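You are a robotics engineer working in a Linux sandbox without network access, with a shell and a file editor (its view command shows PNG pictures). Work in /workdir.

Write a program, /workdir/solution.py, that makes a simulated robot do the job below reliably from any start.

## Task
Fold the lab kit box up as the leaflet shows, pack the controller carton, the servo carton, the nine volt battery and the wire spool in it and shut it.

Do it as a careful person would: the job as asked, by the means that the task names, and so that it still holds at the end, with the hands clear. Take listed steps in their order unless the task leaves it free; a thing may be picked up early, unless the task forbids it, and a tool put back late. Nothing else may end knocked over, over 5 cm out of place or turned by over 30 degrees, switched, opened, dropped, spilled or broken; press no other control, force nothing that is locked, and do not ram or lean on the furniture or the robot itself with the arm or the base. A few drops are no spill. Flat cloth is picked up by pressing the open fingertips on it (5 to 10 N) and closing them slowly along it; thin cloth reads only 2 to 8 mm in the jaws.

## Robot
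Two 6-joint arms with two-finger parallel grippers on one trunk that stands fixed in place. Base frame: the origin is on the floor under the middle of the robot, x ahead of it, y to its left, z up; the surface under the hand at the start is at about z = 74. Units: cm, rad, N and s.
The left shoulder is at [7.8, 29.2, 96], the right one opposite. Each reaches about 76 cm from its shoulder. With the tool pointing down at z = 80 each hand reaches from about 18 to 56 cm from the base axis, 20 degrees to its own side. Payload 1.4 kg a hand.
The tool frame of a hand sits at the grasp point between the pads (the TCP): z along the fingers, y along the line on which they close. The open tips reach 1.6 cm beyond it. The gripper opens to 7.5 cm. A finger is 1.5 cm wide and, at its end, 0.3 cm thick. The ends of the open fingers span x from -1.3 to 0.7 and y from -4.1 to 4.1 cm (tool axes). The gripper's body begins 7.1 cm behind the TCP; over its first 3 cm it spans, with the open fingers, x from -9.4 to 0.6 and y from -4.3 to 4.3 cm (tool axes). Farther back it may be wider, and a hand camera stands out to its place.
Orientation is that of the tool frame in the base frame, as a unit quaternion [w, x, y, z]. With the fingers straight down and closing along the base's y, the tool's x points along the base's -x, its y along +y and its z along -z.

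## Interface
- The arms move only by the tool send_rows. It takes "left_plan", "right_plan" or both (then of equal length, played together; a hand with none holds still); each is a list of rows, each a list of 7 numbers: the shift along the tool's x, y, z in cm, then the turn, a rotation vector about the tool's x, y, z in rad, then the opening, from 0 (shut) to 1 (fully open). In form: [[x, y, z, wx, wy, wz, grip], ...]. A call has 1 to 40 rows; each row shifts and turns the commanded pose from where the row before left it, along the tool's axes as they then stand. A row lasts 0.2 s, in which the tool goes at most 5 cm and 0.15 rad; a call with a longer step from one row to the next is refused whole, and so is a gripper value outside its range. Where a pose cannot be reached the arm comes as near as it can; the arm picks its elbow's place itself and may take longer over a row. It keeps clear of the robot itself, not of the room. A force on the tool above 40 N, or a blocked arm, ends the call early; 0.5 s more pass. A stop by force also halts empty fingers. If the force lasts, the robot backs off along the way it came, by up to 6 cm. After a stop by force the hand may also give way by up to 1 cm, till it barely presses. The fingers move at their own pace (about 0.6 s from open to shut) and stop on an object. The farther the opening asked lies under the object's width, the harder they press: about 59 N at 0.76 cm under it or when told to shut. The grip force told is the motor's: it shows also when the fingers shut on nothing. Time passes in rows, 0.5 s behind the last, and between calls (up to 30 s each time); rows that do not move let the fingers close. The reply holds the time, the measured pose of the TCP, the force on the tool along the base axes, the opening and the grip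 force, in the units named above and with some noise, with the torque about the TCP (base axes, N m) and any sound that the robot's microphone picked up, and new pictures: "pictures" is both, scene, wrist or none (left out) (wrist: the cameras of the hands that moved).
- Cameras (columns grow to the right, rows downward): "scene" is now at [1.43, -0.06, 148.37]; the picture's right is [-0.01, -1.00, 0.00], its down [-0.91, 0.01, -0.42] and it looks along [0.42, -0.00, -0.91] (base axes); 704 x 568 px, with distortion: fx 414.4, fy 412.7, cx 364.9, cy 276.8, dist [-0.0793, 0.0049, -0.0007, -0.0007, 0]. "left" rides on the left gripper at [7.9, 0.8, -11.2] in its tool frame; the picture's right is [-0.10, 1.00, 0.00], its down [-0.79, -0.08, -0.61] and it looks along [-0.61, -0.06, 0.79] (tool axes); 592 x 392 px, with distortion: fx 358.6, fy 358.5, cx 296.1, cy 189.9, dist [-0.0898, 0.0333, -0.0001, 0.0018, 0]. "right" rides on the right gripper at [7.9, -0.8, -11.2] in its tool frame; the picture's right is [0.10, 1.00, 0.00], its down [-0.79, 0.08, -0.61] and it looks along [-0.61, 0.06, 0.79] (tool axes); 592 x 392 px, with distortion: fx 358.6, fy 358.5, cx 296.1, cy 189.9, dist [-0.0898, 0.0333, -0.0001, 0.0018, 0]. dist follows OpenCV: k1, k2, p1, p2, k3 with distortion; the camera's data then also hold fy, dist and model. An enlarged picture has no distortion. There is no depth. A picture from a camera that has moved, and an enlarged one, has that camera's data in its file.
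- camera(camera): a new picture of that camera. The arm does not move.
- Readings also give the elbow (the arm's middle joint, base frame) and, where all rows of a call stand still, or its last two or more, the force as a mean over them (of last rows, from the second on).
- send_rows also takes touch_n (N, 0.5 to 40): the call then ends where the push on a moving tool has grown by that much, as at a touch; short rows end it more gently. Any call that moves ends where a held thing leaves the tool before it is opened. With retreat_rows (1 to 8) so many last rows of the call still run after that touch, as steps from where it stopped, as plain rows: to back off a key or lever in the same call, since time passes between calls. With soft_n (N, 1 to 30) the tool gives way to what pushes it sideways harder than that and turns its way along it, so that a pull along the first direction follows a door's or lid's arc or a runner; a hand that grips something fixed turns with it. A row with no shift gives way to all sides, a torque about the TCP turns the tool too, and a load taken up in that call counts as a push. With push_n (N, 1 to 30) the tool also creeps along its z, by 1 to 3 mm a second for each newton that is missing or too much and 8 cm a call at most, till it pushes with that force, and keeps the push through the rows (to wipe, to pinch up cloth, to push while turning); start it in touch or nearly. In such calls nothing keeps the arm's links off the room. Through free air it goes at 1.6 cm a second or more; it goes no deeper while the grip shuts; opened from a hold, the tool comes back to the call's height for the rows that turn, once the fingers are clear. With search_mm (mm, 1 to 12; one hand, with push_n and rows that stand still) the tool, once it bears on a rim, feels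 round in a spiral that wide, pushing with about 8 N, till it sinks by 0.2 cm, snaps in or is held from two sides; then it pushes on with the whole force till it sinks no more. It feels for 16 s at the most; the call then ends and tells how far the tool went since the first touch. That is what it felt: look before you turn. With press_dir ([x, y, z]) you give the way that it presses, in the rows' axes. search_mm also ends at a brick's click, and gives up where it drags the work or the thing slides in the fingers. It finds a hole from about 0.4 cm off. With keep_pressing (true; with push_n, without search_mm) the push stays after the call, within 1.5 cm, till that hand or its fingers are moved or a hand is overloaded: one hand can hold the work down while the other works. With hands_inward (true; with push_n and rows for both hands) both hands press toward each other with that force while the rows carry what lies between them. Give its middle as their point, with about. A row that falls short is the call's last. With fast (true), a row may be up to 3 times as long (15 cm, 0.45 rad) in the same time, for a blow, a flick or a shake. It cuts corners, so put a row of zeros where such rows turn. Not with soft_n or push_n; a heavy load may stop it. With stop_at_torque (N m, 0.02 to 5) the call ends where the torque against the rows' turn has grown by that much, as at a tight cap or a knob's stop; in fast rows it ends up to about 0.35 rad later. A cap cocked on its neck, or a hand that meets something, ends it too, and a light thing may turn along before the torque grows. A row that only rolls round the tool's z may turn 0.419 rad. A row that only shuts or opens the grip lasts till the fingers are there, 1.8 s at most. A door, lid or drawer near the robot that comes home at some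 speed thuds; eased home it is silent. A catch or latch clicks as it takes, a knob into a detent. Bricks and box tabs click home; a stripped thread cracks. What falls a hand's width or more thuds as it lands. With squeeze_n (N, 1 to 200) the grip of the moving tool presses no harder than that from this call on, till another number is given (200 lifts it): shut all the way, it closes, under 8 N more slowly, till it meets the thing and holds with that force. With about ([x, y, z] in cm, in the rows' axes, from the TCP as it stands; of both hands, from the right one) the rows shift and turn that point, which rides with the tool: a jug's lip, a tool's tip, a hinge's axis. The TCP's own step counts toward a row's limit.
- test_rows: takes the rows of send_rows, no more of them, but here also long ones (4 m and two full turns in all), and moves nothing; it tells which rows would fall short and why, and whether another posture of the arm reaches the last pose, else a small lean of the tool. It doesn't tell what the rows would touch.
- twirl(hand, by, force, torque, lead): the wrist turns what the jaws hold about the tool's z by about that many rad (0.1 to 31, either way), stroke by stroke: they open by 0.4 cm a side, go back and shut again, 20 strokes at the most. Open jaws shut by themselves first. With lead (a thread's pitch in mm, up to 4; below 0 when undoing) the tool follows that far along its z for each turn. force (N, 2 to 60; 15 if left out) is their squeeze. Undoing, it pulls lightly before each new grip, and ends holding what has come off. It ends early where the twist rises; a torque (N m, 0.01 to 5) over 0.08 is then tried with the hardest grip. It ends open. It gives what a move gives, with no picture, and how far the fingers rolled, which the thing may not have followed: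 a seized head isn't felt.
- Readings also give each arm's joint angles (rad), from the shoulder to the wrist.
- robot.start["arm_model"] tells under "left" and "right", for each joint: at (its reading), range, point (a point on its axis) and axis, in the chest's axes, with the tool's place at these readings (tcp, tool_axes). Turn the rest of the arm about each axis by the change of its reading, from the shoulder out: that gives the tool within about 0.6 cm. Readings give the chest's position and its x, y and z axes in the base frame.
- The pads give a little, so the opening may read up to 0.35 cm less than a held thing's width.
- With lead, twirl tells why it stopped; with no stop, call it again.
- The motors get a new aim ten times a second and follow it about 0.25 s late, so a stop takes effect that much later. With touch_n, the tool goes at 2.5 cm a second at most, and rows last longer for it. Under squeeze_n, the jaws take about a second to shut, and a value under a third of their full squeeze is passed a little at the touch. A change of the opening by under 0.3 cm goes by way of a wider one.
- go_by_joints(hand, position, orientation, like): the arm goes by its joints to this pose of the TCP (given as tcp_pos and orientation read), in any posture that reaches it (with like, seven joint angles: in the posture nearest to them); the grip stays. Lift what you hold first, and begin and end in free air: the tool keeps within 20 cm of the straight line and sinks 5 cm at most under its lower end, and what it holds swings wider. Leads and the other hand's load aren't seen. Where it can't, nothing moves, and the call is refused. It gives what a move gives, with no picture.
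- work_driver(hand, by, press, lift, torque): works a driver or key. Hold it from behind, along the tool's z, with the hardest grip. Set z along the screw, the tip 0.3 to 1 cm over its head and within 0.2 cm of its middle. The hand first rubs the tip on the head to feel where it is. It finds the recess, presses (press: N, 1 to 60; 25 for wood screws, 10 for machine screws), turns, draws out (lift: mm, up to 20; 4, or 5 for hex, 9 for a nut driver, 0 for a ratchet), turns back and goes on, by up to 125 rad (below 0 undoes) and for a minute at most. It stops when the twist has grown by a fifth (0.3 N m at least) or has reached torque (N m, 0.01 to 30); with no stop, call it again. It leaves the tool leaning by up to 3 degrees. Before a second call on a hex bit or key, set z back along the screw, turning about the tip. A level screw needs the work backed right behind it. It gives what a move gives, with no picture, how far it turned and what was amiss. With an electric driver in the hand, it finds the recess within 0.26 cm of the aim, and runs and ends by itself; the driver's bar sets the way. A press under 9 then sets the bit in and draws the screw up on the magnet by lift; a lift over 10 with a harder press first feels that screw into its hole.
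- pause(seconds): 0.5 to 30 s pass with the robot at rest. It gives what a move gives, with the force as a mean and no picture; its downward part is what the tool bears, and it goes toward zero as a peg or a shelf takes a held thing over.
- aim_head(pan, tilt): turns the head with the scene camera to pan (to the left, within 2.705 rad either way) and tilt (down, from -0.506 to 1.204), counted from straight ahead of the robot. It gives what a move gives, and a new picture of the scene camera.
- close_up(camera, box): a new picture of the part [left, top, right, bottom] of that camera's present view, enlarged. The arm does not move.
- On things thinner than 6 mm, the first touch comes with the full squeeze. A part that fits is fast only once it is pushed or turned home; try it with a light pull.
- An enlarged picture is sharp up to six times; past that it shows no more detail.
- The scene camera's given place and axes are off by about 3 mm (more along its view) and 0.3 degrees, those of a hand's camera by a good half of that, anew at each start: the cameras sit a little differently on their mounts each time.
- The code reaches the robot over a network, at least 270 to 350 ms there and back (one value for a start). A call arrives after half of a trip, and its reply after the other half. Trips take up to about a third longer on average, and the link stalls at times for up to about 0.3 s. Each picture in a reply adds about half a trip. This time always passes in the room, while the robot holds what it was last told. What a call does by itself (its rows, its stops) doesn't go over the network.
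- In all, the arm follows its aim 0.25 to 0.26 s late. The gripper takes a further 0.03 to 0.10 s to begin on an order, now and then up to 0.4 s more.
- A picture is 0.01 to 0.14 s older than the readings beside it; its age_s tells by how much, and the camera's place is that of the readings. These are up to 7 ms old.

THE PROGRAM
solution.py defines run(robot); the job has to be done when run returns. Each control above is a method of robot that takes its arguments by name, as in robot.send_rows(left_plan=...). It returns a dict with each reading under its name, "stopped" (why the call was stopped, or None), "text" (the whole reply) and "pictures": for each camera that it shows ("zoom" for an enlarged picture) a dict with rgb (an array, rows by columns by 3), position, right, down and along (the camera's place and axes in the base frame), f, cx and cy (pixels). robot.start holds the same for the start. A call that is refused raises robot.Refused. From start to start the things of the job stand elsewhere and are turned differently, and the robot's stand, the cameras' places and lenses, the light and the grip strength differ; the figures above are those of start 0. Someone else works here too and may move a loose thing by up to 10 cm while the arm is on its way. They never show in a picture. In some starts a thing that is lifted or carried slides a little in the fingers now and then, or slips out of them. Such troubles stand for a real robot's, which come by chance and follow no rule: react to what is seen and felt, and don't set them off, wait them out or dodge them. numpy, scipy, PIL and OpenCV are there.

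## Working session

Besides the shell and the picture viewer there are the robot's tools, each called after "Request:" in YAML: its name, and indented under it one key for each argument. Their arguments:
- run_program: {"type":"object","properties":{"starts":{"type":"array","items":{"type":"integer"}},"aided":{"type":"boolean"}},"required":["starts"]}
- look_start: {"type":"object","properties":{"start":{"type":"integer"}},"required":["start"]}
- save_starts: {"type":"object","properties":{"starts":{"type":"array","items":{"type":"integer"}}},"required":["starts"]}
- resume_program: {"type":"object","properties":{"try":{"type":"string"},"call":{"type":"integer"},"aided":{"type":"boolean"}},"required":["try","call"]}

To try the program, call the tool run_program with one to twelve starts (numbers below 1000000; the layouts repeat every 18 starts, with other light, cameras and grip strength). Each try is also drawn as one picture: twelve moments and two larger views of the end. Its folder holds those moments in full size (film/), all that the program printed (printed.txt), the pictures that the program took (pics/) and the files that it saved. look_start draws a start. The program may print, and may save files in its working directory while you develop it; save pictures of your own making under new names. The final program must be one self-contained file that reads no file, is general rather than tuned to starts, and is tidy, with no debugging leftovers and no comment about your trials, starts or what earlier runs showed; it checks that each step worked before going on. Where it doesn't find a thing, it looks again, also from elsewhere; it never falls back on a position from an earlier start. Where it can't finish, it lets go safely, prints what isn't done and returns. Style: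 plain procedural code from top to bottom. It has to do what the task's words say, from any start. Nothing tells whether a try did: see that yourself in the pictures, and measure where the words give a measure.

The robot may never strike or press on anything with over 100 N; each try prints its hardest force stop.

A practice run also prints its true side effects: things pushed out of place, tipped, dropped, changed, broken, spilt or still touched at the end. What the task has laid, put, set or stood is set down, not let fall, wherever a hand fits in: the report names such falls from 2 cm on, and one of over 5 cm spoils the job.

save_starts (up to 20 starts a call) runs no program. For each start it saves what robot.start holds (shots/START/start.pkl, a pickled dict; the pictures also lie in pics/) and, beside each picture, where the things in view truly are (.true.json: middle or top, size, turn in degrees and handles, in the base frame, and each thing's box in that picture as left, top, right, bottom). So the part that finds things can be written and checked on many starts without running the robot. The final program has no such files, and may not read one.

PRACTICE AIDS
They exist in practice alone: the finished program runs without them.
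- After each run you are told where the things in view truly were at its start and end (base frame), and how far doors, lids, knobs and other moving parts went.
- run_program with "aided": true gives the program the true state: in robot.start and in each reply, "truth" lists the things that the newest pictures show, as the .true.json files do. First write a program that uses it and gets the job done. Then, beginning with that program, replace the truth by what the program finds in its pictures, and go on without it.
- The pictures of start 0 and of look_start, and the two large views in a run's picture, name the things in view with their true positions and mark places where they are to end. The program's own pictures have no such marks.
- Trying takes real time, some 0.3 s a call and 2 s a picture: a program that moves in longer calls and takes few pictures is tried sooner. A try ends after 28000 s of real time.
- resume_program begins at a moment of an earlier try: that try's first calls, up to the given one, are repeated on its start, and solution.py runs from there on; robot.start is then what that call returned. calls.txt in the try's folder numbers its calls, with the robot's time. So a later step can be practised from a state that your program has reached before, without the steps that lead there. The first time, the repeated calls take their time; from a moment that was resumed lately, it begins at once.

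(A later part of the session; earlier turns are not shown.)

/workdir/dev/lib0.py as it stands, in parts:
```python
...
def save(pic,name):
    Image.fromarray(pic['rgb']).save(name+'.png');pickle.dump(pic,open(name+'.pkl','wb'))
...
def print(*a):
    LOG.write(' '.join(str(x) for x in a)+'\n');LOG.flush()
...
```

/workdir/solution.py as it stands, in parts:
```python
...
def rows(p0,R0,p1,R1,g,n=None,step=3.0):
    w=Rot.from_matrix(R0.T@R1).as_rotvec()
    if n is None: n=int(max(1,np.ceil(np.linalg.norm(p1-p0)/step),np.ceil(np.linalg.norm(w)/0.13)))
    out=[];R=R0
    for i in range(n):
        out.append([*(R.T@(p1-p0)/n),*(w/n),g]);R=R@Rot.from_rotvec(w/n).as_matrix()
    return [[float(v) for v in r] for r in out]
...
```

Request:
run_program:
  starts: [17]

```text
start 17: the program ran to its end; ended at 45 s after 37 calls; force stops 0; side effects: none; picture: runs/004_start17/film.png
truly, at the start (base frame, cm): lab kit box middle [42.3, 5.2, 74.1], turned -85.0 degrees; controller carton middle [34.1, 37.4, 75.0], turned 147.0 degrees; lab kit box inside top [42.5, 5.3, 74.3], turned -85.0 degrees; servo carton middle [45.9, 29.2, 75.0], turned 92.0 degrees; nine volt battery middle [34.3, -15.4, 74.8], turned 24.0 degrees; wire spool middle [43.7, -24.8, 75.0], turned -83.0 degrees; lab kit box right front ear middle [33.2, -7.9, 74.1], turned to -0.0 degrees (shut 90.0, open 0.0); lab kit box right side middle [43.4, -7.0, 74.1], turned to 0.0 degrees (shut 90.0, open 0.0); lab kit box front wall middle [32.0, 4.3, 74.1], turned to -0.0 degrees (shut 90.0, open 0.0); lab kit box wall top middle [29.0, 4.0, 74.1], turned to -0.0 degrees (shut 90.0, open 0.0); lab kit box inner wall middle [26.1, 3.8, 74.1], turned to -0.0 degrees (shut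 90.0, open 0.0); lab kit box right back ear middle [53.6, -6.1, 74.1], turned to 0.0 degrees (shut 90.0, open 0.0); lab kit box left front ear middle [31.0, 16.6, 74.1], turned to -0.0 degrees (shut 90.0, open 0.0); lab kit box back wall middle [52.6, 6.2, 74.1], turned to -0.0 degrees (shut 90.0, open 0.0); lab kit box left side middle [41.2, 17.5, 74.1], turned to 0.0 degrees (shut 90.0, open 0.0); lab kit box right lid wing middle [63.7, -4.1, 74.1], turned to 0.0 degrees (shut 90.0, open 0.0)
truly, at the end (base frame, cm): lab kit box middle [42.3, 5.2, 74.1], turned -85.0 degrees; controller carton middle [34.1, 37.4, 75.0], turned 147.0 degrees; lab kit box inside top [42.5, 5.3, 74.3], turned -85.0 degrees; servo carton middle [45.9, 29.2, 75.0], turned 92.0 degrees; nine volt battery middle [34.3, -15.4, 74.8], turned 24.0 degrees; lab kit box right front ear middle [33.2, -7.9, 74.1], turned to -0.0 degrees (shut 90.0, open 0.0); lab kit box right side middle [43.4, -7.0, 74.1], turned to 0.0 degrees (shut 90.0, open 0.0); lab kit box front wall middle [32.0, 4.3, 74.1], turned to -0.0 degrees (shut 90.0, open 0.0); lab kit box wall top middle [29.0, 4.0, 74.1], turned to -0.0 degrees (shut 90.0, open 0.0); lab kit box inner wall middle [26.1, 3.8, 74.1], turned to -0.0 degrees (shut 90.0, open 0.0); lab kit box right back ear middle [53.6, -6.1, 74.1], turned to 0.0 degrees (shut 90.0, open 0.0); lab kit box back wall middle [52.6, 6.2, 74.1], turned to -0.0 degrees (shut 90.0, open 0.0); lab kit box left front ear middle [31.0, 16.6, 74.1], turned to -0.0 degrees (shut 90.0, open 0.0); lab kit box left side middle [41.2, 17.5, 74.1], turned to 0.0 degrees (shut 90.0, open 0.0); lab kit box right lid wing middle [63.7, -4.1, 74.1], turned to 0.0 degrees (shut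 90.0, open 0.0)
truly, parts that move: lab kit box right front ear turns from 90 (shut) to 0 (open) degrees: -0 at the start, -0 to -0 on the way, -0 at the end; lab kit box right side turns from 90 (shut) to 0 (open) degrees: 0 at the start, 0 to 0 on the way, 0 at the end; lab kit box front wall turns from 90 (shut) to 0 (open) degrees: -0 at the start, -0 to -0 on the way, -0 at the end; lab kit box wall top turns from 90 (shut) to 0 (open) degrees: -0 at the start, -0 to -0 on the way, -0 at the end; lab kit box inner wall turns from 90 (shut) to 0 (open) degrees: -0 at the start, -0 to -0 on the way, -0 at the end; lab kit box right back ear turns from 90 (shut) to 0 (open) degrees: 0 at the start, 0 to 0 on the way, 0 at the end; lab kit box left front ear turns from 90 (shut) to 0 (open) degrees: -0 at the start, -0 to -0 on the way, -0 at the end; lab kit box back wall turns from 90 (shut) to 0 (open) degrees: -0 at the start, -0 to -0 on the way, -0 at the end
```

```bash
cd /workdir/runs/004_start17; grep -v "^\['time" log.txt | cut -c1-200; grep "^\['time" log.txt | sed -n 2,3p; cat > /workdir/dev/mont.py <<'E'
import sys
from PIL import Image,ImageDraw
import os
def mont(files,out,cols=3,w=None):
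    ims=[Image.open(f).convert('RGB') for f in files]
    if w: ims=[i.resize((w,int(i.height*w/i.width)),Image.LANCZOS) for i in ims]
    W=max(i.width for i in ims);H=max(i.height for i in ims)
    M=Image.new('RGB',(W*min(cols,len(ims)),H*((len(ims)+cols-1)//cols)))
    for k,i in enumerate(ims):
        ImageDraw.Draw(i).text((3,2),os.path.basename(files[k])[:-4],fill=(255,255,0))
        M.paste(i,(k%cols*W,k//cols*H))
    M.save(out)
if __name__=='__main__': mont(sys.argv[3:],'/tmp/a.png',int(sys.argv[1]),int(sys.argv[2]))
E
python3 /workdir/dev/mont.py 4 480 g?.png g1?.png
```

```text
1.5s 5 rows right t 1.9 p [44.93 -9.83 90.32] err [-0.07  0.17  0.32] rot [ 0.  -0.8  0. ] F [-4.6, -1.4, -0.4] gap 7.5 None
0.9s 4 rows right t 3.2 p [45.07 -5.76 90.36] err [ 0.07 -5.76  0.36] rot [ 0.   -0.57  0.34] F [-7.4, -4.5, -1.5] gap 7.5 None
0.9s 4 rows right t 4.2 p [44.92 -5.02 90.2 ] err [ -0.08 -15.02   0.2 ] rot [ 0.11 -0.69  0.11] F [-9.1, -5.8, -1.3] gap 7.5 None
1.3s 4 rows right t 5.9 p [ 44.86 -14.87  89.33] err [ -0.14 -14.87  -0.67] rot [-0.46  0.23 -0.11] F [7.3, 2.7, 1.3] gap 7.5 None
2.0s 4 rows right t 7.5 p [ 44.76 -24.77  89.38] err [ -0.24 -14.77  -0.62] rot [-0.46  0.34 -0.11] F [4.6, 1.5, 0.5] gap 7.5 None
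1.6s 4 rows right t 9.2 p [ 44.39 -34.81  89.42] err [ -0.61 -14.81  -0.58] rot [-0.34  0.46 -0.11] F [-1.6, 0.9, -1.3] gap 7.5 None
2.5s 8 rows right t 11.7 p [ 35.   -14.97  89.58] err [  0.   -14.97  -0.42] rot [0.   0.23 0.23] F [0.8, -0.1, -1.1] gap 7.5 None
right hand would fall short: row 1 (row 1: joint 4 at its end (1 is at the shoulder); short by 0.5 cm and 0.105 rad; no clear posture reaches the last pose from here; it does with the tool turned by [
3.4s 20 rows right t 17.0 p [ 35.25  -7.17 106.73] err [ -0.75 -15.17  -1.27] rot [-2.51  4.89 -4.27] F [-3.2, 0.1, 0.7] gap 0.0 None
every row is in reach
1.4s 5 rows right t 22.0 p [ 35.32  -7.22 106.79] err [ -0.68 -15.22  -1.21] rot [-2.34  4.91 -3.89] F [-1.3, 0.2, 0.5] gap 7.51 None
right hand would fall short: row 1 (row 1: joint 4 at its end (1 is at the shoulder); short by 0.2 cm and 0.96 rad; no clear posture reaches the last pose from here; it does with the tool turned by [-
1.8s 20 rows right t 27.3 p [ 35.61  -6.98 107.27] err [ -0.39 -14.98  -0.73] rot [ 4.39 57.01  8.45] F [2.1, -0.8, 1.8] gap 0.0 None
every row is in reach
1.3s 5 rows right t 32.2 p [ 35.59  -6.98 107.28] err [ -0.41 -14.98  -0.72] rot [ 4.39 57.01  8.45] F [1.1, 0.0, -0.3] gap 7.47 None
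right hand would fall short: row 1 (row 1: joint 4 at its end (1 is at the shoulder); short by 0.2 cm and 1.274 rad; no clear posture reaches the last pose from here)
1.5s 20 rows right t 36.8 p [ 35.57  -6.95 107.82] err [ -0.43 -14.95  -0.18] rot [ 15.14 125.91  25.72] F [-0.3, -0.9, 2.2] gap 0.0 None
every row is in reach
1.2s 5 rows right t 42.1 p [ 35.55  -6.92 107.76] err [ -0.45 -14.92  -0.24] rot [ 15.14 125.91  25.72] F [-0.1, -0.2, 1.5] gap 7.51 None
['time_s: 3.2', 'right_tcp_pos: [45.07, -5.76, 90.36]', 'right_orientation: [0.005, -0.003, 1.0, 0.0]', 'right_wrist_force: [-7.4, -4.5, -1.5]', 'right_ft_torque: [0.02, -0.05, 0.03]', 'right_finger_gap: 7.5', 'right_grip_force: 0.1', 'right_joint angles: [0.511, 1.047, 0.0, 0.553, 1.531, 1.576, 0.506]', 'right_elbow: [27.77, -17.55, 109.2]', 'right hand out of reach, approached as far as the arm can: row 2 (row 2: joint 4 at its end (1 is at the shoulder); short by 0.6 cm and 0.0 rad)', "right joints allow a turn about the tool's z of: [1.571, 0.0]", 'head pan, tilt: [0.077, 1.136]']
['time_s: 4.2', 'right_tcp_pos: [44.92, -5.02, 90.2]', 'right_orientation: [0.006, -0.001, 1.0, 0.001]', 'right_wrist_force: [-9.1, -5.8, -1.3]', 'right_ft_torque: [-0.03, -0.07, 0.0]', 'right_finger_gap: 7.5', 'right_grip_force: 0.0', 'right_joint angles: [0.525, 1.065, 0.0, 0.527, 1.538, 1.574, 0.524]', 'right_elbow: [27.65, -17.32, 109.04]', 'right hand out of reach, approached as far as the arm can: row 1 (row 1: joint 4 at its end (1 is at the shoulder); short by 1.8 cm and 0.0 rad)', "right joints allow a turn about the tool's z of: [1.571, 0.0]", 'head pan, tilt: [0.077, 1.136]']
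```

View /tmp/a.png

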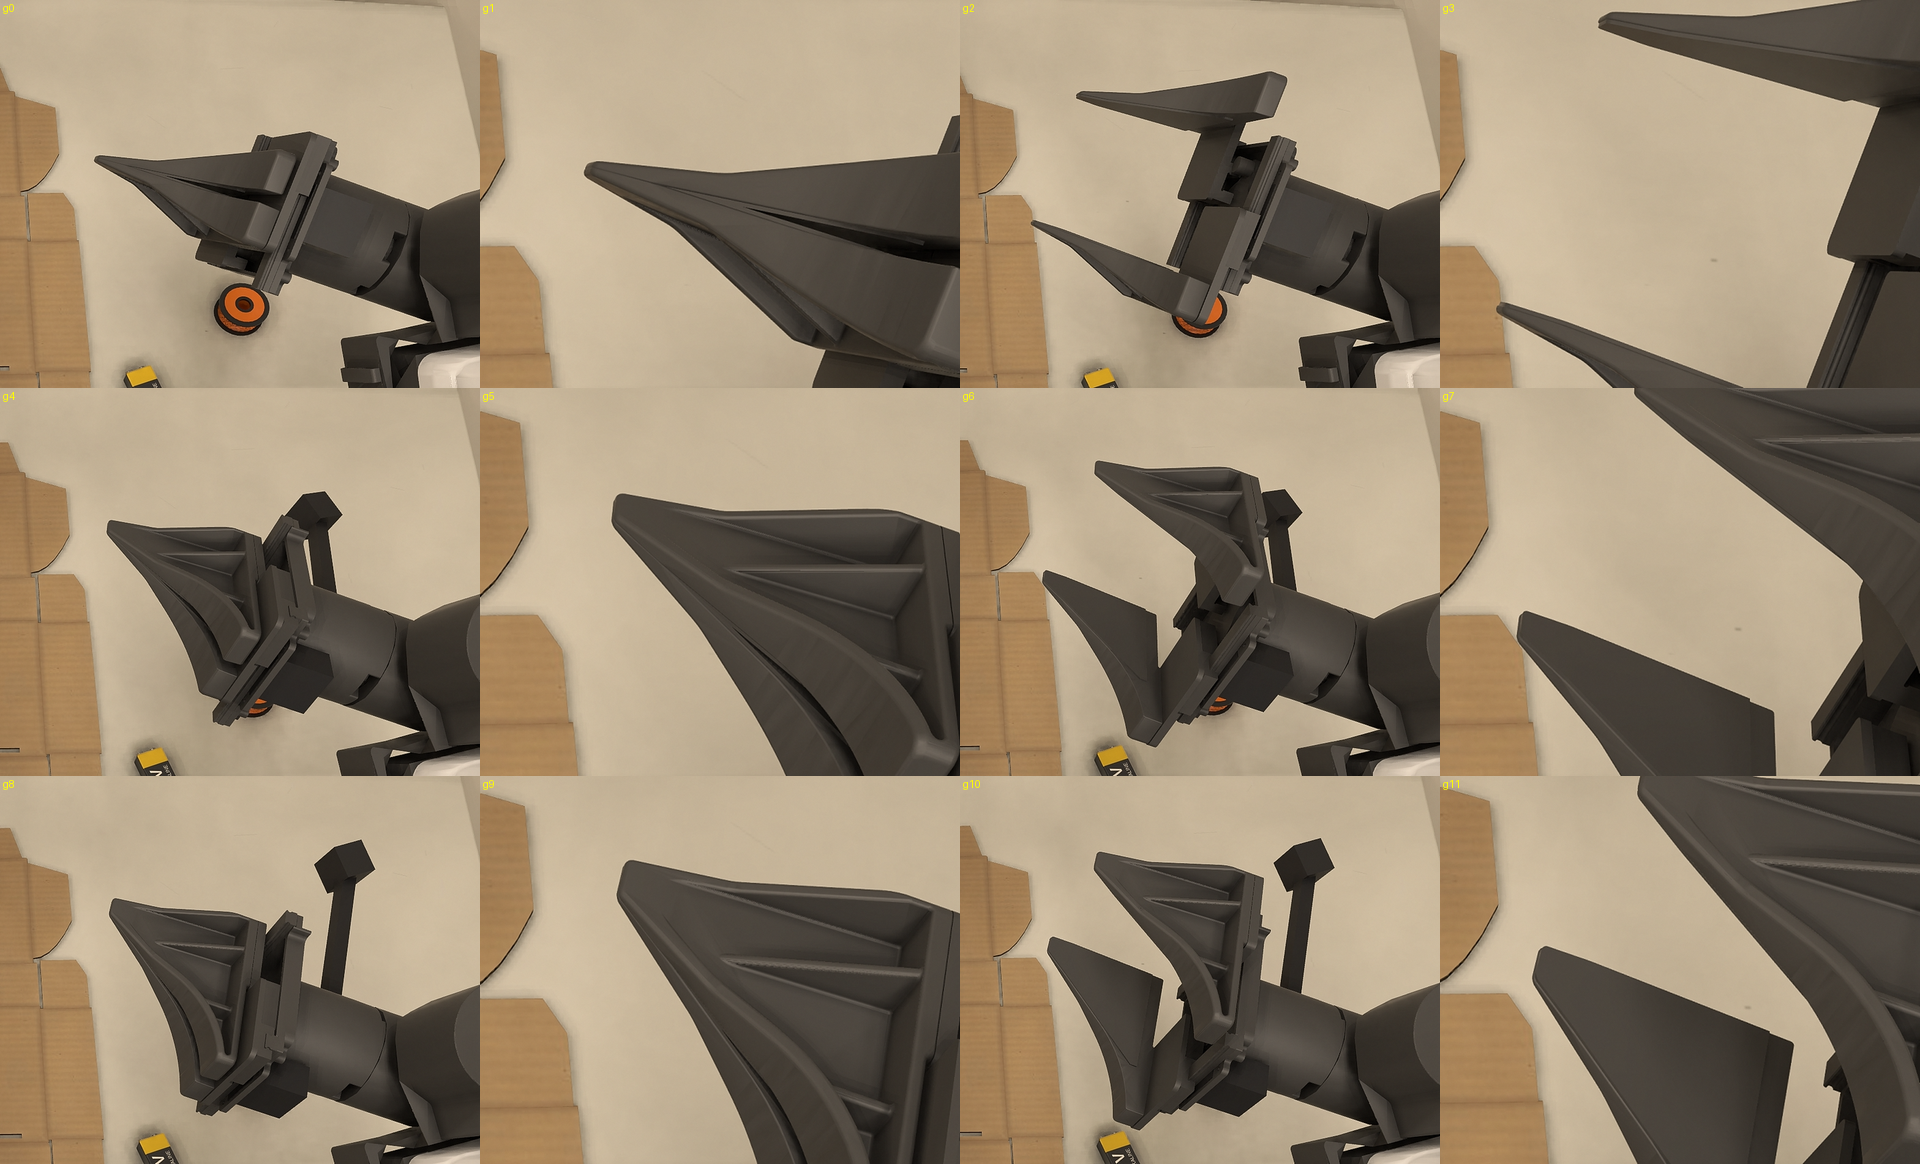

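```bash
cd /workdir/dev; cat > kin0.py <<'E'
import pickle,numpy as np
from scipy.spatial.transform import Rotation as Rot
np.set_printoptions(precision=3,suppress=True,linewidth=200)
for st in (0,5,17):
  s=pickle.load(open(f'/workdir/shots/{st}/start.pkl','rb'))
  for h in ('left','right'):
    m=s['arm_model'][h]
    idx=[0,1,3,4,5,6]
    q0=np.array([0,0,np.pi/2,np.pi/2,np.pi/2,0])
    T=np.eye(4);out=[]
    for k,i in enumerate(idx):
        a=np.array(m['axis'][i]);a/=np.linalg.norm(a);p=np.array(m['point'][i])
        out.append(np.r_[T[:3,:3]@p+T[:3,3],T[:3,:3]@a])
        R=Rot.from_rotvec(a*(q0[k]-m['at'][i])).as_matrix();E=np.eye(4);E[:3,:3]=R;E[:3,3]=p-R@p;T=T@E
    if st==0: print(np.array(out))
    print(h,T[:3,:3]@m['tcp']+T[:3,3],(T[:3,:3]@np.array(m['tool_axes']).T).round(3).tolist())
E
python3 kin0.py
```

```text
[[ 6.    30.    -4.09   0.     0.    -1.   ]
 [ 8.    29.993  0.     0.     1.     0.   ]
 [ 7.999 29.997 26.399  0.     1.    -0.   ]
 [32.503 29.994 32.402  0.     1.     0.   ]
 [36.45  29.998 24.998  1.    -0.    -0.   ]
 [32.502 30.001 21.472  0.    -0.     1.   ]]
left [28.095 29.999  8.367] [[-1.0, 0.0, -0.0], [0.0, 1.0, 0.0], [0.0, 0.0, -1.0]]
[[  6.    -30.     -4.09    0.      0.      1.   ]
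 [  7.995 -29.998   0.     -0.      1.      0.   ]
 [  7.998 -29.997  26.401  -0.      1.      0.   ]
 [ 32.502 -29.998  32.402  -0.      1.      0.   ]
 [ 36.447 -29.999  24.999  -1.     -0.      0.   ]
 [ 32.503 -30.     21.472  -0.     -0.     -1.   ]]
right [ 28.099 -29.997   8.369] [[-1.0, 0.0, -0.0], [0.0, 1.0, -0.0], [0.0, 0.0, -1.0]]
left [28.101 30.     8.374] [[-1.0, -0.0, -0.0], [0.0, 1.0, 0.0], [0.0, 0.0, -1.0]]
right [ 28.097 -29.994   8.372] [[-1.0, 0.0, -0.0], [-0.0, 1.0, 0.0], [0.0, 0.0, -1.0]]
left [28.101 30.002  8.372] [[-1.0, -0.0, 0.0], [-0.0, 1.0, -0.0], [-0.0, 0.0, -1.0]]
right [ 28.099 -29.996   8.371] [[-1.0, 0.0, -0.0], [0.0, 1.0, -0.0], [0.0, -0.0, -1.0]]
```

```bash
cd /workdir/dev; cat > kin.py <<'E'
import numpy as np
from scipy.spatial.transform import Rotation as Rot
SIDE={'left':1,'right':-1}
LIM=np.array([[-2.58,3.02],[-1.536,2.06],[0.035,3.054],[-1.536,1.536],[0.035,3.107],[-2.06,2.06]])
def rot(axis,a):
    x,y,z=axis;c,s=np.cos(a),np.sin(a);C=1-c
    return np.array([[c+x*x*C,x*y*C-z*s,x*z*C+y*s],[x*y*C+z*s,c+y*y*C,y*z*C-x*s],[x*z*C-y*s,y*z*C+x*s,c+z*z*C]])
def fk(h,q):
    "points base, shoulder, elbow, j4, wrist, tcp; tool axes; joint axes"
    s=SIDE[h];b=np.array([6,30.*s,96]);R=rot((0,0,-s),q[0]);n=R[:,1].copy()
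    sh=b+R@[2,0,0];R=R@rot((0,1,0),q[1]);el=sh+R@[0,0,26.4]
    R=R@rot((0,1,0),q[2]-np.pi/2);j4=el+R@[24.5,0,6]
    R=R@rot((0,1,0),q[3]-np.pi/2);w=j4+R@[0,0,-7.4];a5=s*R[:,0]
    R=R@rot((s,0,0),q[4]-np.pi/2);a6=s*R[:,2];R=R@rot((0,0,s),q[5])
    R=R@np.diag([-1.,1,-1])
    return np.array([b,sh,el,j4,w,w+R@[4.4,0,16.63]]),R,np.array([[0,0,-s],n,n,n,a5,a6])
def ik(h,p,R):
    "joint angles and margin to the nearest joint limit (rad)"
    s=SIDE[h];w=p-R@[4.4,0,16.63]-[6,30.*s,96]
    yaw=np.arctan2(w[1],w[0]);M=rot((0,0,1),-yaw)@R@np.diag([-1.,1,-1])
    pitch=np.arctan2(M[0,2],M[2,2]);b=np.arcsin(np.clip(-M[1,2],-1,1));roll=np.arctan2(M[1,0],M[1,1])
    r=np.hypot(w[0],w[1])-2+7.4*np.sin(pitch);z=w[2]+7.4*np.cos(pitch)
    d=np.hypot(r,z);L=np.hypot(24.5,6)
    c=(d*d-26.4**2-L*L)/(2*26.4*L);bend=np.arccos(np.clip(c,-1,1))
    q2=np.arctan2(r,z)-np.arctan2(L*np.sin(bend),26.4+L*np.cos(bend))
    q3=bend-np.arctan2(24.5,6)+np.pi/2
    q=np.array([-s*yaw,q2,q3,pitch-q2-q3+np.pi*1.5-np.pi/2,np.pi/2+s*b,s*roll])
    m=min((q-LIM[:,0]).min(),(LIM[:,1]-q).min(),bend-0.25)
    return q,(m if abs(c)<1 else -0.25-(abs(c)-1))
E
python3 - <<'E'
import pickle,numpy as np
from kin import *
np.set_printoptions(precision=3,suppress=True,linewidth=200)
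for st in (0,5):
  s=pickle.load(open(f'/workdir/shots/{st}/start.pkl','rb'))
  for h in SIDE:
    q=np.delete(s[h+'_joint angles'],2);P,R,_=fk(h,q);print(q,ik(h,P[-1],R),P[-1],s[h+'_tcp_pos'])
for h in SIDE:
  q=np.array([.3,.8,1.2,.3,1.1,-.7]);P,R,_=fk(h,q);print(ik(h,P[-1],R))
# reach: radial distance range of the tcp at z=76 and 82 by outward pitch
for z in (76,82,90):
 for t in (-45,-30,-15,0,15,30,45,60,75):
  R=rot((0,1,0),-np.radians(t))@np.diag([-1.,1,-1])
  ok=[r for r in range(0,80) if ik('left',np.array([6+r,30,z]),R)[1]>0.05]
  print(z,t,ok[:1],ok[-1:],end=' | ')
 print()
E
```

```text
[0.436 0.087 1.651 1.398 1.578 0.429] (array([0.436, 0.087, 1.651, 1.398, 1.578, 0.429]), np.float64(0.13799999999999946)) [ 28.468  17.645 100.074] [28.47, 17.61, 100.08]
[0.749 0.26  1.431 1.44  1.574 0.747] (array([0.749, 0.26 , 1.431, 1.44 , 1.574, 0.747]), np.float64(0.09600000000000053)) [ 26.599  -6.84  100.459] [26.64, -6.84, 100.44]
[0.805 0.365 1.496 1.272 1.578 0.801] (array([0.805, 0.365, 1.496, 1.272, 1.578, 0.801]), np.float64(0.2640000000000007)) [27.209  3.558 95.322] [27.2, 3.52, 95.37]
[0.182 0.093 1.747 1.297 1.562 0.18 ] (array([0.182, 0.093, 1.747, 1.297, 1.562, 0.18 ]), np.float64(0.23900000000000032)) [ 30.857 -24.476  97.512] [30.83, -24.5, 97.54]
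(array([ 0.3,  0.8,  1.2,  0.3,  1.1, -0.7]), np.float64(0.7098289921398265))
(array([ 0.3,  0.8,  1.2,  0.3,  1.1, -0.7]), np.float64(0.7098289921398265))
76 -45 [0] [27] | 76 -30 [0] [34] | 76 -15 [2] [42] | 76 0 [7] [48] | 76 15 [13] [54] | 76 30 [20] [61] | 76 45 [26] [66] | 76 60 [33] [71] | 76 75 [47] [74] | 
82 -45 [0] [24] | 82 -30 [0] [32] | 82 -15 [0] [40] | 82 0 [0] [47] | 82 15 [2] [53] | 82 30 [14] [60] | 82 45 [24] [66] | 82 60 [31] [71] | 82 75 [41] [74] | 
90 -45 [0] [15] | 90 -30 [0] [24] | 90 -15 [0] [35] | 90 0 [1] [44] | 90 15 [2] [51] | 90 30 [5] [58] | 90 45 [12] [64] | 90 60 [19] [70] | 90 75 [33] [74] | 
```

```bash
cd /workdir/dev; cat > lib1.py <<'E'
import time, pickle
from PIL import Image
np.set_printoptions(precision=2,suppress=True,linewidth=200)
S={}
LOG=open('log.txt','w')
def print(*a):
    LOG.write(' '.join(str(x) for x in a)+'\n');LOG.flush()
def rd(r,h):
    return np.array(r[h+'_tcp_pos'],float), Rot.from_quat(r[h+'_orientation'],scalar_first=True).as_matrix()
def frame(z,x):
    z=np.array(z,float);z/=np.linalg.norm(z);x=np.array(x,float);x=x-z*(x@z);x/=np.linalg.norm(x)
    return np.c_[x,np.cross(z,x),z]
DOWN=frame([0,0,-1],[-1,0,0])
def rz(d): return rot((0,0,1),np.radians(d))
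def ry(d): return rot((0,1,0),np.radians(d))
def rx(d): return rot((1,0,0),np.radians(d))
def proj(p,P):
    d=np.asarray(P,float)-p['position'];z=d@p['along'];x=d@p['right']/z;y=d@p['down']/z
    if 'dist' in p:
        k1,k2,p1,p2,k3=p['dist'];r2=x*x+y*y;k=1+k1*r2+k2*r2*r2
        x,y=x*k+2*p1*x*y+p2*(r2+2*x*x),y*k+p1*(r2+2*y*y)+2*p2*x*y
    return np.stack([p['f']*x+p['cx'],p.get('fy',p['f'])*y+p['cy']],-1)
def init(robot):
    S['robot']=robot;S['n']=0;S['r']=robot.start;S['rec']=[]
    for h in SIDE:
        S[h]=rd(robot.start,h); S[h+'g']=min(1,robot.start[h+'_finger_gap']/7.5)
    truth(robot.start)
def truth(r,tag=None):
    T={t['name'].replace('lab kit box ',''):t for t in r.get('truth',[])}
    if 'lab kit box' in T:
        b=T['lab kit box'];S['box']=(np.array([*b['centre'][:2],74.0]),rz(b['yaw']))
        if tag: print(tag,'box',b['centre'],b['yaw'],b['tilt'],{''.join(w[0] for w in n.split()):t['now'] for n,t in T.items() if 'now' in t and abs(t['now'])>0.6})
    return T
def save(pic,name,r=None):
    Image.fromarray(pic['rgb']).save(name+'.png');pic=dict(pic)
    if r: pic['reply']={k:v for k,v in r.items() if k!='pictures'}
    pickle.dump(pic,open(name+'.pkl','wb'))
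def snap(tag,P=None,half=110):
    robot=S['robot'];S['n']+=1
    if P in ('left','right') if isinstance(P,str) else False:
        r=robot.camera(camera=P);pic=r['pictures'][P]
    else:
        c=proj(robot.start['pictures']['scene'],S['box'][0] if P is None else B(P))
        r=robot.close_up(camera='scene',box=[int(max(0,c[0]-half)),int(max(0,c[1]-half*.8)),int(min(704,c[0]+half)),int(min(568,c[1]+half*.8))]);pic=r['pictures']['zoom']
    save(pic,'p%02d_%s'%(S['n'],tag),r);keep=S['box'];truth(r,'  %s t=%.0f'%(tag,r['time_s']));S['tbox']=S['box'];S['box']=keep
    return r
def B(p): return S['box'][0]+S['box'][1]@np.array(p,float)
def iB(p): return S['box'][1].T@(np.array(p,float)-S['box'][0])
def W(tip,R,off=(0,0,1.6)):
    "tcp pose that puts the tool point off at box point tip, R in box axes"
    R=S['box'][1]@R;return B(tip)-R@np.array(off,float),R
def move(left=None,right=None,gl=None,gr=None,step=2.5,hold=0,tag='',**kw):
    robot=S['robot'];P={h:v for h,v in (('left',left),('right',right)) if v is not None}
    for h,g in (('left',gl),('right',gr)):
        if g is not None: S[h+'g']=g;P.setdefault(h,[S[h]])
    P={h:(v if isinstance(v,list) else [v]) for h,v in P.items()}
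    K=max(len(v) for v in P.values());rows={h:[] for h in P}
    for k in range(K):
        T={h:v[min(k,len(v)-1)] for h,v in P.items()}
        ws={h:Rot.from_matrix(S[h][1].T@T[h][1]).as_rotvec() for h in P}
        n=int(max(1,*[np.ceil(max(np.linalg.norm(T[h][0]-S[h][0])/step,np.linalg.norm(ws[h])/0.13)) for h in P]))
        for h in P:
            p,R=S[h];d=(T[h][0]-p)/n
            for i in range(n):
                rows[h].append([float(v) for v in (*(R.T@d),*(ws[h]/n),S[h+'g'])]);R=R@Rot.from_rotvec(ws[h]/n).as_matrix();p=p+d
                q,m=ik(h,p,R)
                if m<0: print('UNREACH',h,tag,k,i,q,m)
            S[h]=(p,R)
    for h in P: rows[h]+=[[0,0,0,0,0,0,S[h+'g']]]*hold
    N=len(rows[h])
    for i in range(0,N,40):
        r=robot.send_rows(**{h+'_plan':rows[h][i:i+40] for h in P},**kw)
        for l in r['text'].split('\n'):
            if not any(l.startswith(w) for w in ('time_s','left_','right_','chest','head','left joints','right joints')): print('   >>',l[:200])
    for h in P:
        p,R=rd(r,h);q=np.delete(r[h+'_joint angles'],2)
        print(tag,h[0],'tip',iB(p+R[:,2]*1.6),'err',S['box'][1].T@(p-S[h][0]),'dq',np.round((q-ik(h,*S[h])[0])*1000).astype(int),'F',np.round(S['box'][1].T@r[h+'_wrist_force'],0),'gap',r[h+'_finger_gap'])
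    S['r']=r
    return r
E
cat > e2.py <<'E'
def run(robot):
    init(robot)
    D=frame([0,0,-1],[0,-1,0])   # camera toward the box's front; tool y = -u
    L=ry(-25)@D
    move(left=W((-4,0,10),L),right=W((18,0,10),ry(25)@D),gl=0)
    move(left=W((-4,0,-2.5),L),tag='hold')
    off=(0,-3.9,1.6)
    R=ry(25)@D
    print('y',R[:,1])
    move(right=W((17,0,3),R,off))
    move(right=W((17,0,-.8),R,off),tag='down')
    snap('down',(14,0,0),50);snap('w','right')
    for u in (16,15,14.3,13.6):
        move(right=W((u,0,-.6),R,off),step=.4,tag='in')
        snap('in',(14,0,0),50)
    snap('w','right')
    for a in (10,25,45):
        move(right=W((9.65+4*np.cos(np.radians(a)),0,4*np.sin(np.radians(a))),R,off),step=.4,tag='arc')
        snap('arc',(14,0,0),50)
    move(right=W((17,0,4),R,off));snap('rel',(14,0,0),50)
E
cat kin.py lib1.py e2.py > ../solution.py
```

```text
(no output)
```

Request:
run_program:
  starts: [17]
  aided: true

```text
start 17: the program crashed; ended at 10 s after 5 calls; force stops 0; side effects: kit box is still touched; picture: runs/005_start17/film.png
truly, at the start (base frame, cm): lab kit box middle [42.3, 5.2, 74.1], turned -85.0 degrees; controller carton middle [34.1, 37.4, 75.0], turned 147.0 degrees; lab kit box inside top [42.5, 5.3, 74.3], turned -85.0 degrees; servo carton middle [45.9, 29.2, 75.0], turned 92.0 degrees; nine volt battery middle [34.3, -15.4, 74.8], turned 24.0 degrees; wire spool middle [43.7, -24.8, 75.0], turned -83.0 degrees; lab kit box right front ear middle [33.2, -7.9, 74.1], turned to -0.0 degrees (shut 90.0, open 0.0); lab kit box right side middle [43.4, -7.0, 74.1], turned to 0.0 degrees (shut 90.0, open 0.0); lab kit box front wall middle [32.0, 4.3, 74.1], turned to -0.0 degrees (shut 90.0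, open 0.0); lab kit box wall top middle [29.0, 4.0, 74.1], turned to -0.0 degrees (shut 90.0, open 0.0); lab kit box inner wall middle [26.1, 3.8, 74.1], turned to -0.0 degrees (shut 90.0, open 0.0); lab kit box right back ear middle [53.6, -6.1, 74.1], turned to 0.0 degrees (shut 90.0, open 0.0); lab kit box left front ear middle [31.0, 16.6, 74.1], turned to -0.0 degrees (shut 90.0, open 0.0); lab kit box back wall middle [52.6, 6.2, 74.1], turned to -0.0 degrees (shut 90.0, open 0.0); lab kit box left side middle [41.2, 17.5, 74.1], turned to 0.0 degrees (shut 90.0, open 0.0); lab kit box right lid wing middle [63.7, -4.1, 74.1], turned to 0.0 degrees (shut 90.0, open 0.0)
truly, at the end (base frame, cm): lab kit box middle [42.3, 5.1, 74.1], turned -85.0 degrees; controller carton middle [34.1, 37.4, 75.0], turned 147.0 degrees; lab kit box inside top [42.5, 5.1, 74.3], turned -85.0 degrees; servo carton middle [45.9, 29.2, 75.0], turned 92.0 degrees; nine volt battery middle [34.3, -15.4, 74.8], turned 24.0 degrees; wire spool middle [43.7, -24.8, 75.0], turned -83.0 degrees; lab kit box right side middle [43.5, -7.2, 74.2], turned to 0.0 degrees (shut 90.0, open 0.0); lab kit box left side middle [41.2, 17.4, 74.2], turned to 0.0 degrees (shut 90.0, open 0.0); lab kit box right back ear middle [53.7, -6.2, 74.2], turned to 0.1 degrees (shut 90.0, open 0.0); lab kit box back wall middle [52.6, 6.0, 74.1], turned to 0.0 degrees (shut 90.0, open 0.0); lab kit box right front ear middle [33.2, -8.1, 74.2], turned to -0.0 degrees (shut 90.0, open 0.0); lab kit box left back ear middle [51.4, 18.3, 74.2], turned to 0.0 degrees (shut 90.0, open 0.0); lab kit box front wall middle [32.1, 4.2, 74.2], turned to 0.0 degrees (shut 90.0, open 0.0); lab kit box left front ear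 middle [31.0, 16.4, 74.2], turned to 0.0 degrees (shut 90.0, open 0.0); lab kit box wall top middle [29.1, 3.9, 74.2], turned to 0.0 degrees (shut 90.0, open 0.0); lab kit box inner wall middle [26.2, 3.6, 74.2], turned to -0.0 degrees (shut 90.0, open 0.0)
truly, parts that move: lab kit box right front ear turns from 90 (shut) to 0 (open) degrees: -0 at the start, -0 to -0 on the way, -0 at the end; lab kit box right side turns from 90 (shut) to 0 (open) degrees: 0 at the start, 0 to 0 on the way, 0 at the end; lab kit box front wall turns from 90 (shut) to 0 (open) degrees: -0 at the start, -0 to -0 on the way, 0 at the end; lab kit box wall top turns from 90 (shut) to 0 (open) degrees: -0 at the start, -0 to -0 on the way, 0 at the end; lab kit box inner wall turns from 90 (shut) to 0 (open) degrees: -0 at the start, -0 to -0 on the way, -0 at the end; lab kit box right back ear turns from 90 (shut) to 0 (open) degrees: 0 at the start, 0 to 0.1 on the way, 0.1 at the end; lab kit box left front ear turns from 90 (shut) to 0 (open) degrees: -0 at the start, -0 to -0 on the way, 0 at the end; lab kit box back wall turns from 90 (shut) to 0 (open) degrees: -0 at the start, -0 to -0 on the way, 0 at the end
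Traceback (most recent call last):
  File "solution.py", line 120, in run
    snap('down',(14,0,0),50);snap('w','right')
    ~~~~^^^^^^^^^^^^^^^^^^^^
  File "solution.py", line 74, in snap
    save(pic,'p%02d_%s'%(S['n'],tag),r);keep=S['box'];truth(r,'  %s t=%.0f'%(tag,r['time_s']));S['tbox']=S['box'];S['box']=keep
                                                                                 ~^^^^^^^^^^
KeyError: 'time_s'
```

```bash
cd /workdir/runs; cd $(ls | tail -1); cat log.txt; python3 /workdir/dev/mont.py 4 440 p??_*.png
```

```text
 l tip [-4.33 -0.   10.2 ] err [-0.32 -0.    0.2 ] dq [-4 -8  0 10  5 -7] F [-1. -1.  0.] gap 0.0
 r tip [17.85 -0.39 10.21] err [-0.17 -0.38  0.22] dq [ 11 -12   8   6  13   7] F [ 1. -6. -0.] gap 7.5
hold l tip [-3.92  0.6   0.3 ] err [0.04 0.59 2.78] dq [-13 -63  -9  56 -26  -6] F [-5. -4. 12.] gap 0.0
y [-0.91  0.    0.42]
 r tip [13.61  0.47  5.29] err [0.14 0.46 0.64] dq [ -3  -7 -18  15   4  -8] F [ 1. -3.  1.] gap 7.5
down r tip [13.56  0.52  1.68] err [0.1  0.5  0.83] dq [ -3 -13 -18  18   4  -8] F [-0.  3.  4.] gap 7.49
```

View /tmp/a.png

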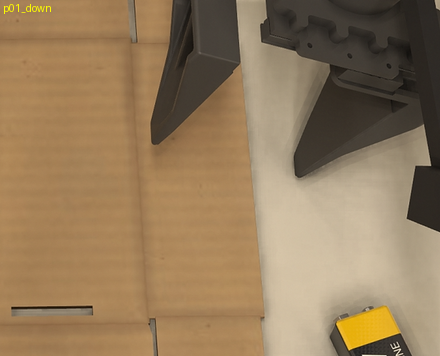

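```bash
cd /workdir/dev; sed -i "s/r\['time_s'\]));S\['tbox'\]/S['r']['time_s']));S['tbox']/" lib1.py; cat kin.py lib1.py e2.py > ../solution.py
cat > res.sh <<'E'
#!/bin/bash
# usage: res.sh cols width
cd /workdir/runs; cd $(ls | tail -1); cat log.txt; python3 /workdir/dev/mont.py ${1:-4} ${2:-440} p??_*.png; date
E
chmod +x res.sh
```

```text
(no output)
```

Request:
run_program:
  starts: [17]
  aided: true

```text
start 17: the program ran to its end; ended at 30 s after 23 calls; force stops 0; side effects: kit box is still touched; picture: runs/006_start17/film.png
truly, at the start (base frame, cm): lab kit box middle [42.3, 5.2, 74.1], turned -85.0 degrees; controller carton middle [34.1, 37.4, 75.0], turned 147.0 degrees; lab kit box inside top [42.5, 5.3, 74.3], turned -85.0 degrees; servo carton middle [45.9, 29.2, 75.0], turned 92.0 degrees; nine volt battery middle [34.3, -15.4, 74.8], turned 24.0 degrees; wire spool middle [43.7, -24.8, 75.0], turned -83.0 degrees; lab kit box right front ear middle [33.2, -7.9, 74.1], turned to -0.0 degrees (shut 90.0, open 0.0); lab kit box right side middle [43.4, -7.0, 74.1], turned to 0.0 degrees (shut 90.0, open 0.0); lab kit box front wall middle [32.0, 4.3, 74.1], turned to -0.0 degrees (shut 90.0, open 0.0); lab kit box wall top middle [29.0, 4.0, 74.1], turned to -0.0 degrees (shut 90.0, open 0.0); lab kit box inner wall middle [26.1, 3.8, 74.1], turned to -0.0 degrees (shut 90.0, open 0.0); lab kit box right back ear middle [53.6, -6.1, 74.1], turned to 0.0 degrees (shut 90.0, open 0.0); lab kit box left front ear middle [31.0, 16.6, 74.1], turned to -0.0 degrees (shut 90.0, open 0.0); lab kit box back wall middle [52.6, 6.2, 74.1], turned to -0.0 degrees (shut 90.0, open 0.0); lab kit box left side middle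 [41.2, 17.5, 74.1], turned to 0.0 degrees (shut 90.0, open 0.0); lab kit box right lid wing middle [63.7, -4.1, 74.1], turned to 0.0 degrees (shut 90.0, open 0.0)
truly, at the end (base frame, cm): lab kit box middle [42.4, 5.0, 74.1], turned -85.0 degrees; controller carton middle [34.1, 37.4, 75.0], turned 147.0 degrees; lab kit box inside top [42.5, 5.0, 74.3], turned -85.0 degrees; servo carton middle [45.9, 29.2, 75.0], turned 92.0 degrees; nine volt battery middle [34.3, -15.4, 74.8], turned 24.0 degrees; wire spool middle [43.7, -24.8, 75.0], turned -83.0 degrees; lab kit box right side middle [43.5, -7.3, 74.1], turned to 0.0 degrees (shut 90.0, open 0.0); lab kit box left side middle [41.3, 17.3, 74.2], turned to 0.0 degrees (shut 90.0, open 0.0); lab kit box back wall middle [52.7, 5.9, 74.1], turned to 0.0 degrees (shut 90.0, open 0.0); lab kit box right front ear middle [33.3, -8.2, 74.2], turned to 0.0 degrees (shut 90.0, open 0.0); lab kit box left back ear middle [51.5, 18.2, 74.2], turned to 0.0 degrees (shut 90.0, open 0.0); lab kit box right back ear middle [53.7, -6.3, 74.2], turned to 0.0 degrees (shut 90.0, open 0.0); lab kit box front wall middle [32.1, 4.1, 74.2], turned to 0.0 degrees (shut 90.0, open 0.0); lab kit box left front ear middle [31.0, 16.3, 74.2], turned to 0.0 degrees (shut 90.0, open 0.0); lab kit box wall top middle [29.1, 3.8, 74.2], turned to -0.0 degrees (shut 90.0, open 0.0); lab kit box inner wall middle [26.2, 3.6, 74.2], turned to -0.0 degrees (shut 90.0, open 0.0)
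truly, parts that move: lab kit box right front ear turns from 90 (shut) to 0 (open) degrees: -0 at the start, -0 to -0 on the way, 0 at the end; lab kit box right side turns from 90 (shut) to 0 (open) degrees: 0 at the start, 0 to 0 on the way, 0 at the end; lab kit box front wall turns from 90 (shut) to 0 (open) degrees: -0 at the start, -0 to -0 on the way, 0 at the end; lab kit box wall top turns from 90 (shut) to 0 (open) degrees: -0 at the start, -0 to -0 on the way, -0 at the end; lab kit box inner wall turns from 90 (shut) to 0 (open) degrees: -0 at the start, -0 to -0 on the way, -0 at the end; lab kit box right back ear turns from 90 (shut) to 0 (open) degrees: 0 at the start, 0 to 0 on the way, 0 at the end; lab kit box left front ear turns from 90 (shut) to 0 (open) degrees: -0 at the start, -0 to -0 on the way, 0 at the end; lab kit box back wall turns from 90 (shut) to 0 (open) degrees: -0 at the start, -0 to -0 on the way, 0 at the end
```

```bash
/workdir/dev/res.sh
```

```text
 l tip [-4.41  0.09 10.16] err [-0.39  0.08  0.17] dq [-4 -6 -2 12 14 -4] F [-3. -7. -0.] gap 0.0
 r tip [17.87 -0.4  10.13] err [-0.15 -0.39  0.14] dq [  9 -10  10   6  13   6] F [ 1. -9. -0.] gap 7.5
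hold l tip [-3.89  0.61  0.3 ] err [0.07 0.6  2.78] dq [-13 -59 -16  64 -24  -4] F [-5. -4. 12.] gap 0.0
y [-0.91  0.    0.42]
 r tip [13.59  0.59  5.25] err [0.12 0.57 0.6 ] dq [ -3  -4 -21  13   2  -8] F [1. 0. 1.] gap 7.5
down r tip [13.56  0.47  1.69] err [0.09 0.45 0.84] dq [ -3 -13 -16  20   2  -7] F [0. 3. 3.] gap 7.49
  down t=9 box [42.4, 5.1, 74.1] -85.0 0 {}
  w t=9 box [42.4, 5.1, 74.1] -85.0 0 {}
in r tip [13.47  0.49  1.65] err [0.99 0.47 0.61] dq [-20 -15  -5  18  11 -10] F [ 3. -1.  3.] gap 7.5
  in t=12 box [42.4, 5.1, 74.1] -85.0 0 {}
in r tip [12.13  0.21  1.6 ] err [0.63 0.2  0.56] dq [ -6 -18   1  15  22 -14] F [ 3. -7.  4.] gap 7.5
  in t=15 box [42.4, 5.1, 74.1] -85.0 0 {}
in r tip [11.92  0.29  1.6 ] err [1.12 0.27 0.57] dq [-18 -22   5  19  25 -13] F [ 4. -5.  4.] gap 7.5
  in t=17 box [42.4, 5.0, 74.1] -85.0 0 {}
in r tip [11.34  0.17  1.58] err [1.23 0.16 0.55] dq [-17 -23   6  25  32 -15] F [ 5. -5.  4.] gap 7.5
  in t=19 box [42.4, 5.0, 74.1] -85.0 0 {}
  w t=19 box [42.4, 5.0, 74.1] -85.0 0 {}
arc r tip [11.37 -0.05  1.73] err [ 1.26 -0.05 -0.59] dq [-15   4  10   9  32 -15] F [ 3. -4.  0.] gap 7.5
  arc t=22 box [42.4, 5.0, 74.1] -85.0 0 {}
arc r tip [10.16 -0.29  2.28] err [ 0.39 -0.27 -1.05] dq [ 0 18  6 -8 17 -7] F [ 1. -1. -2.] gap 7.5
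  arc t=25 box [42.4, 5.0, 74.1] -85.0 0 {}
arc r tip [ 9.39 -0.29  3.4 ] err [ 0.42 -0.28 -1.07] dq [-3 17 10 -7 13 -7] F [-0. -1. -2.] gap 7.5
  arc t=27 box [42.4, 5.0, 74.1] -85.0 0 {}
 r tip [13.27  0.07  5.07] err [-0.2   0.07 -0.57] dq [  7  14  -3 -12  11   9] F [-2.  6. -2.] gap 7.5
  rel t=29 box [42.4, 5.0, 74.1] -85.0 0 {}
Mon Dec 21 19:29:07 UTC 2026
```

View /tmp/a.png

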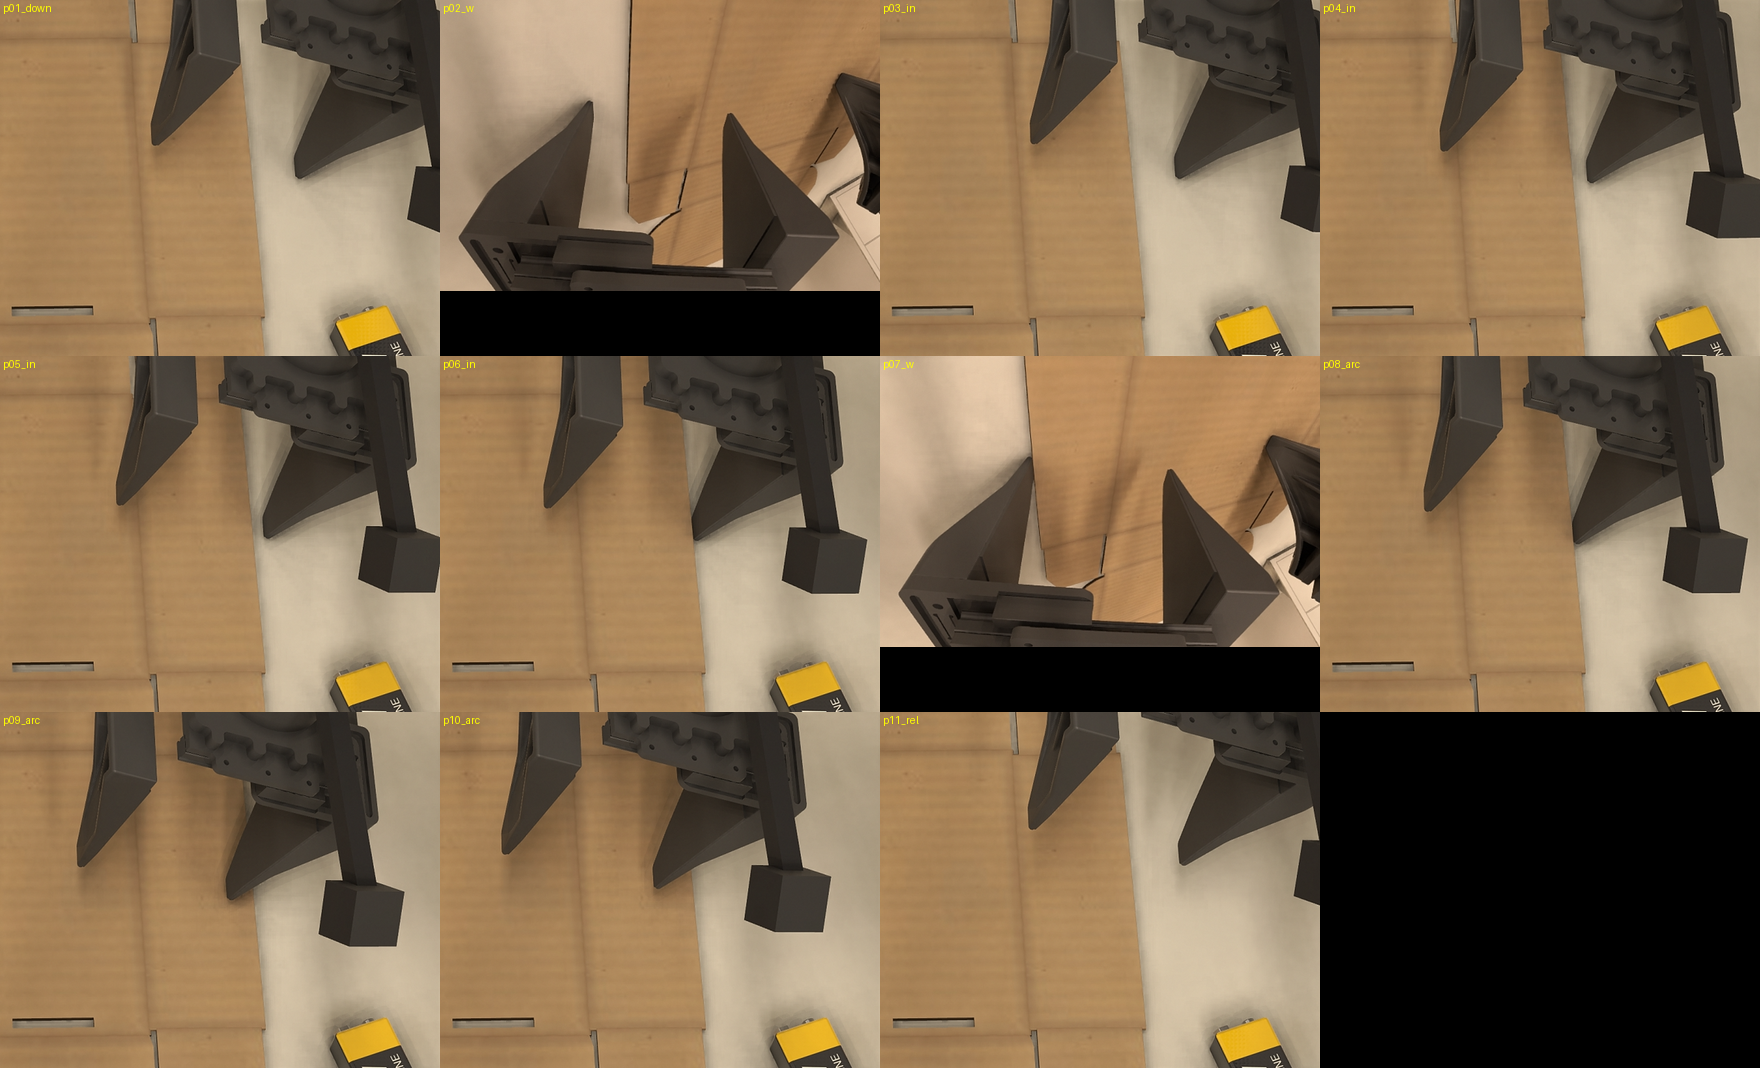

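```bash
cd /workdir/dev; cat > e2.py <<'E'
def run(robot):
    init(robot)
    D=frame([0,0,-1],[0,-1,0])   # camera toward the box's front; tool y = -u
    L=ry(-25)@D
    move(left=W((-4,0,10),L),right=W((18,0,10),ry(25)@D),gl=0)
    move(left=W((-4,0,-3.5),L),tag='hold')
    off=(0,-3.9,1.6)
    for t in (20,40,55):
        R=ry(t)@D
        move(right=W((17,0,3),R,off))
        move(right=W((16.5,0,-.8),R,off),tag='down')
        move(right=W((13.5,0,-.5),R,off),step=.4,tag='in')
        snap('w','right')
        move(right=W((12.2,0,-.3),R,off),step=.4,tag='in')
        snap('w','right')
        move(right=W((12.2,0,1.2),R,off),step=.4,tag='up')
        snap('w','right')
        move(right=W((12.2,0,2.5),R,off),step=.4,tag='up')
        snap('w','right')
        move(right=W((17,0,4),R,off));snap('rel',(14,0,0),50)
E
cat kin.py lib1.py e2.py > ../solution.py
```

```text
(no output)
```

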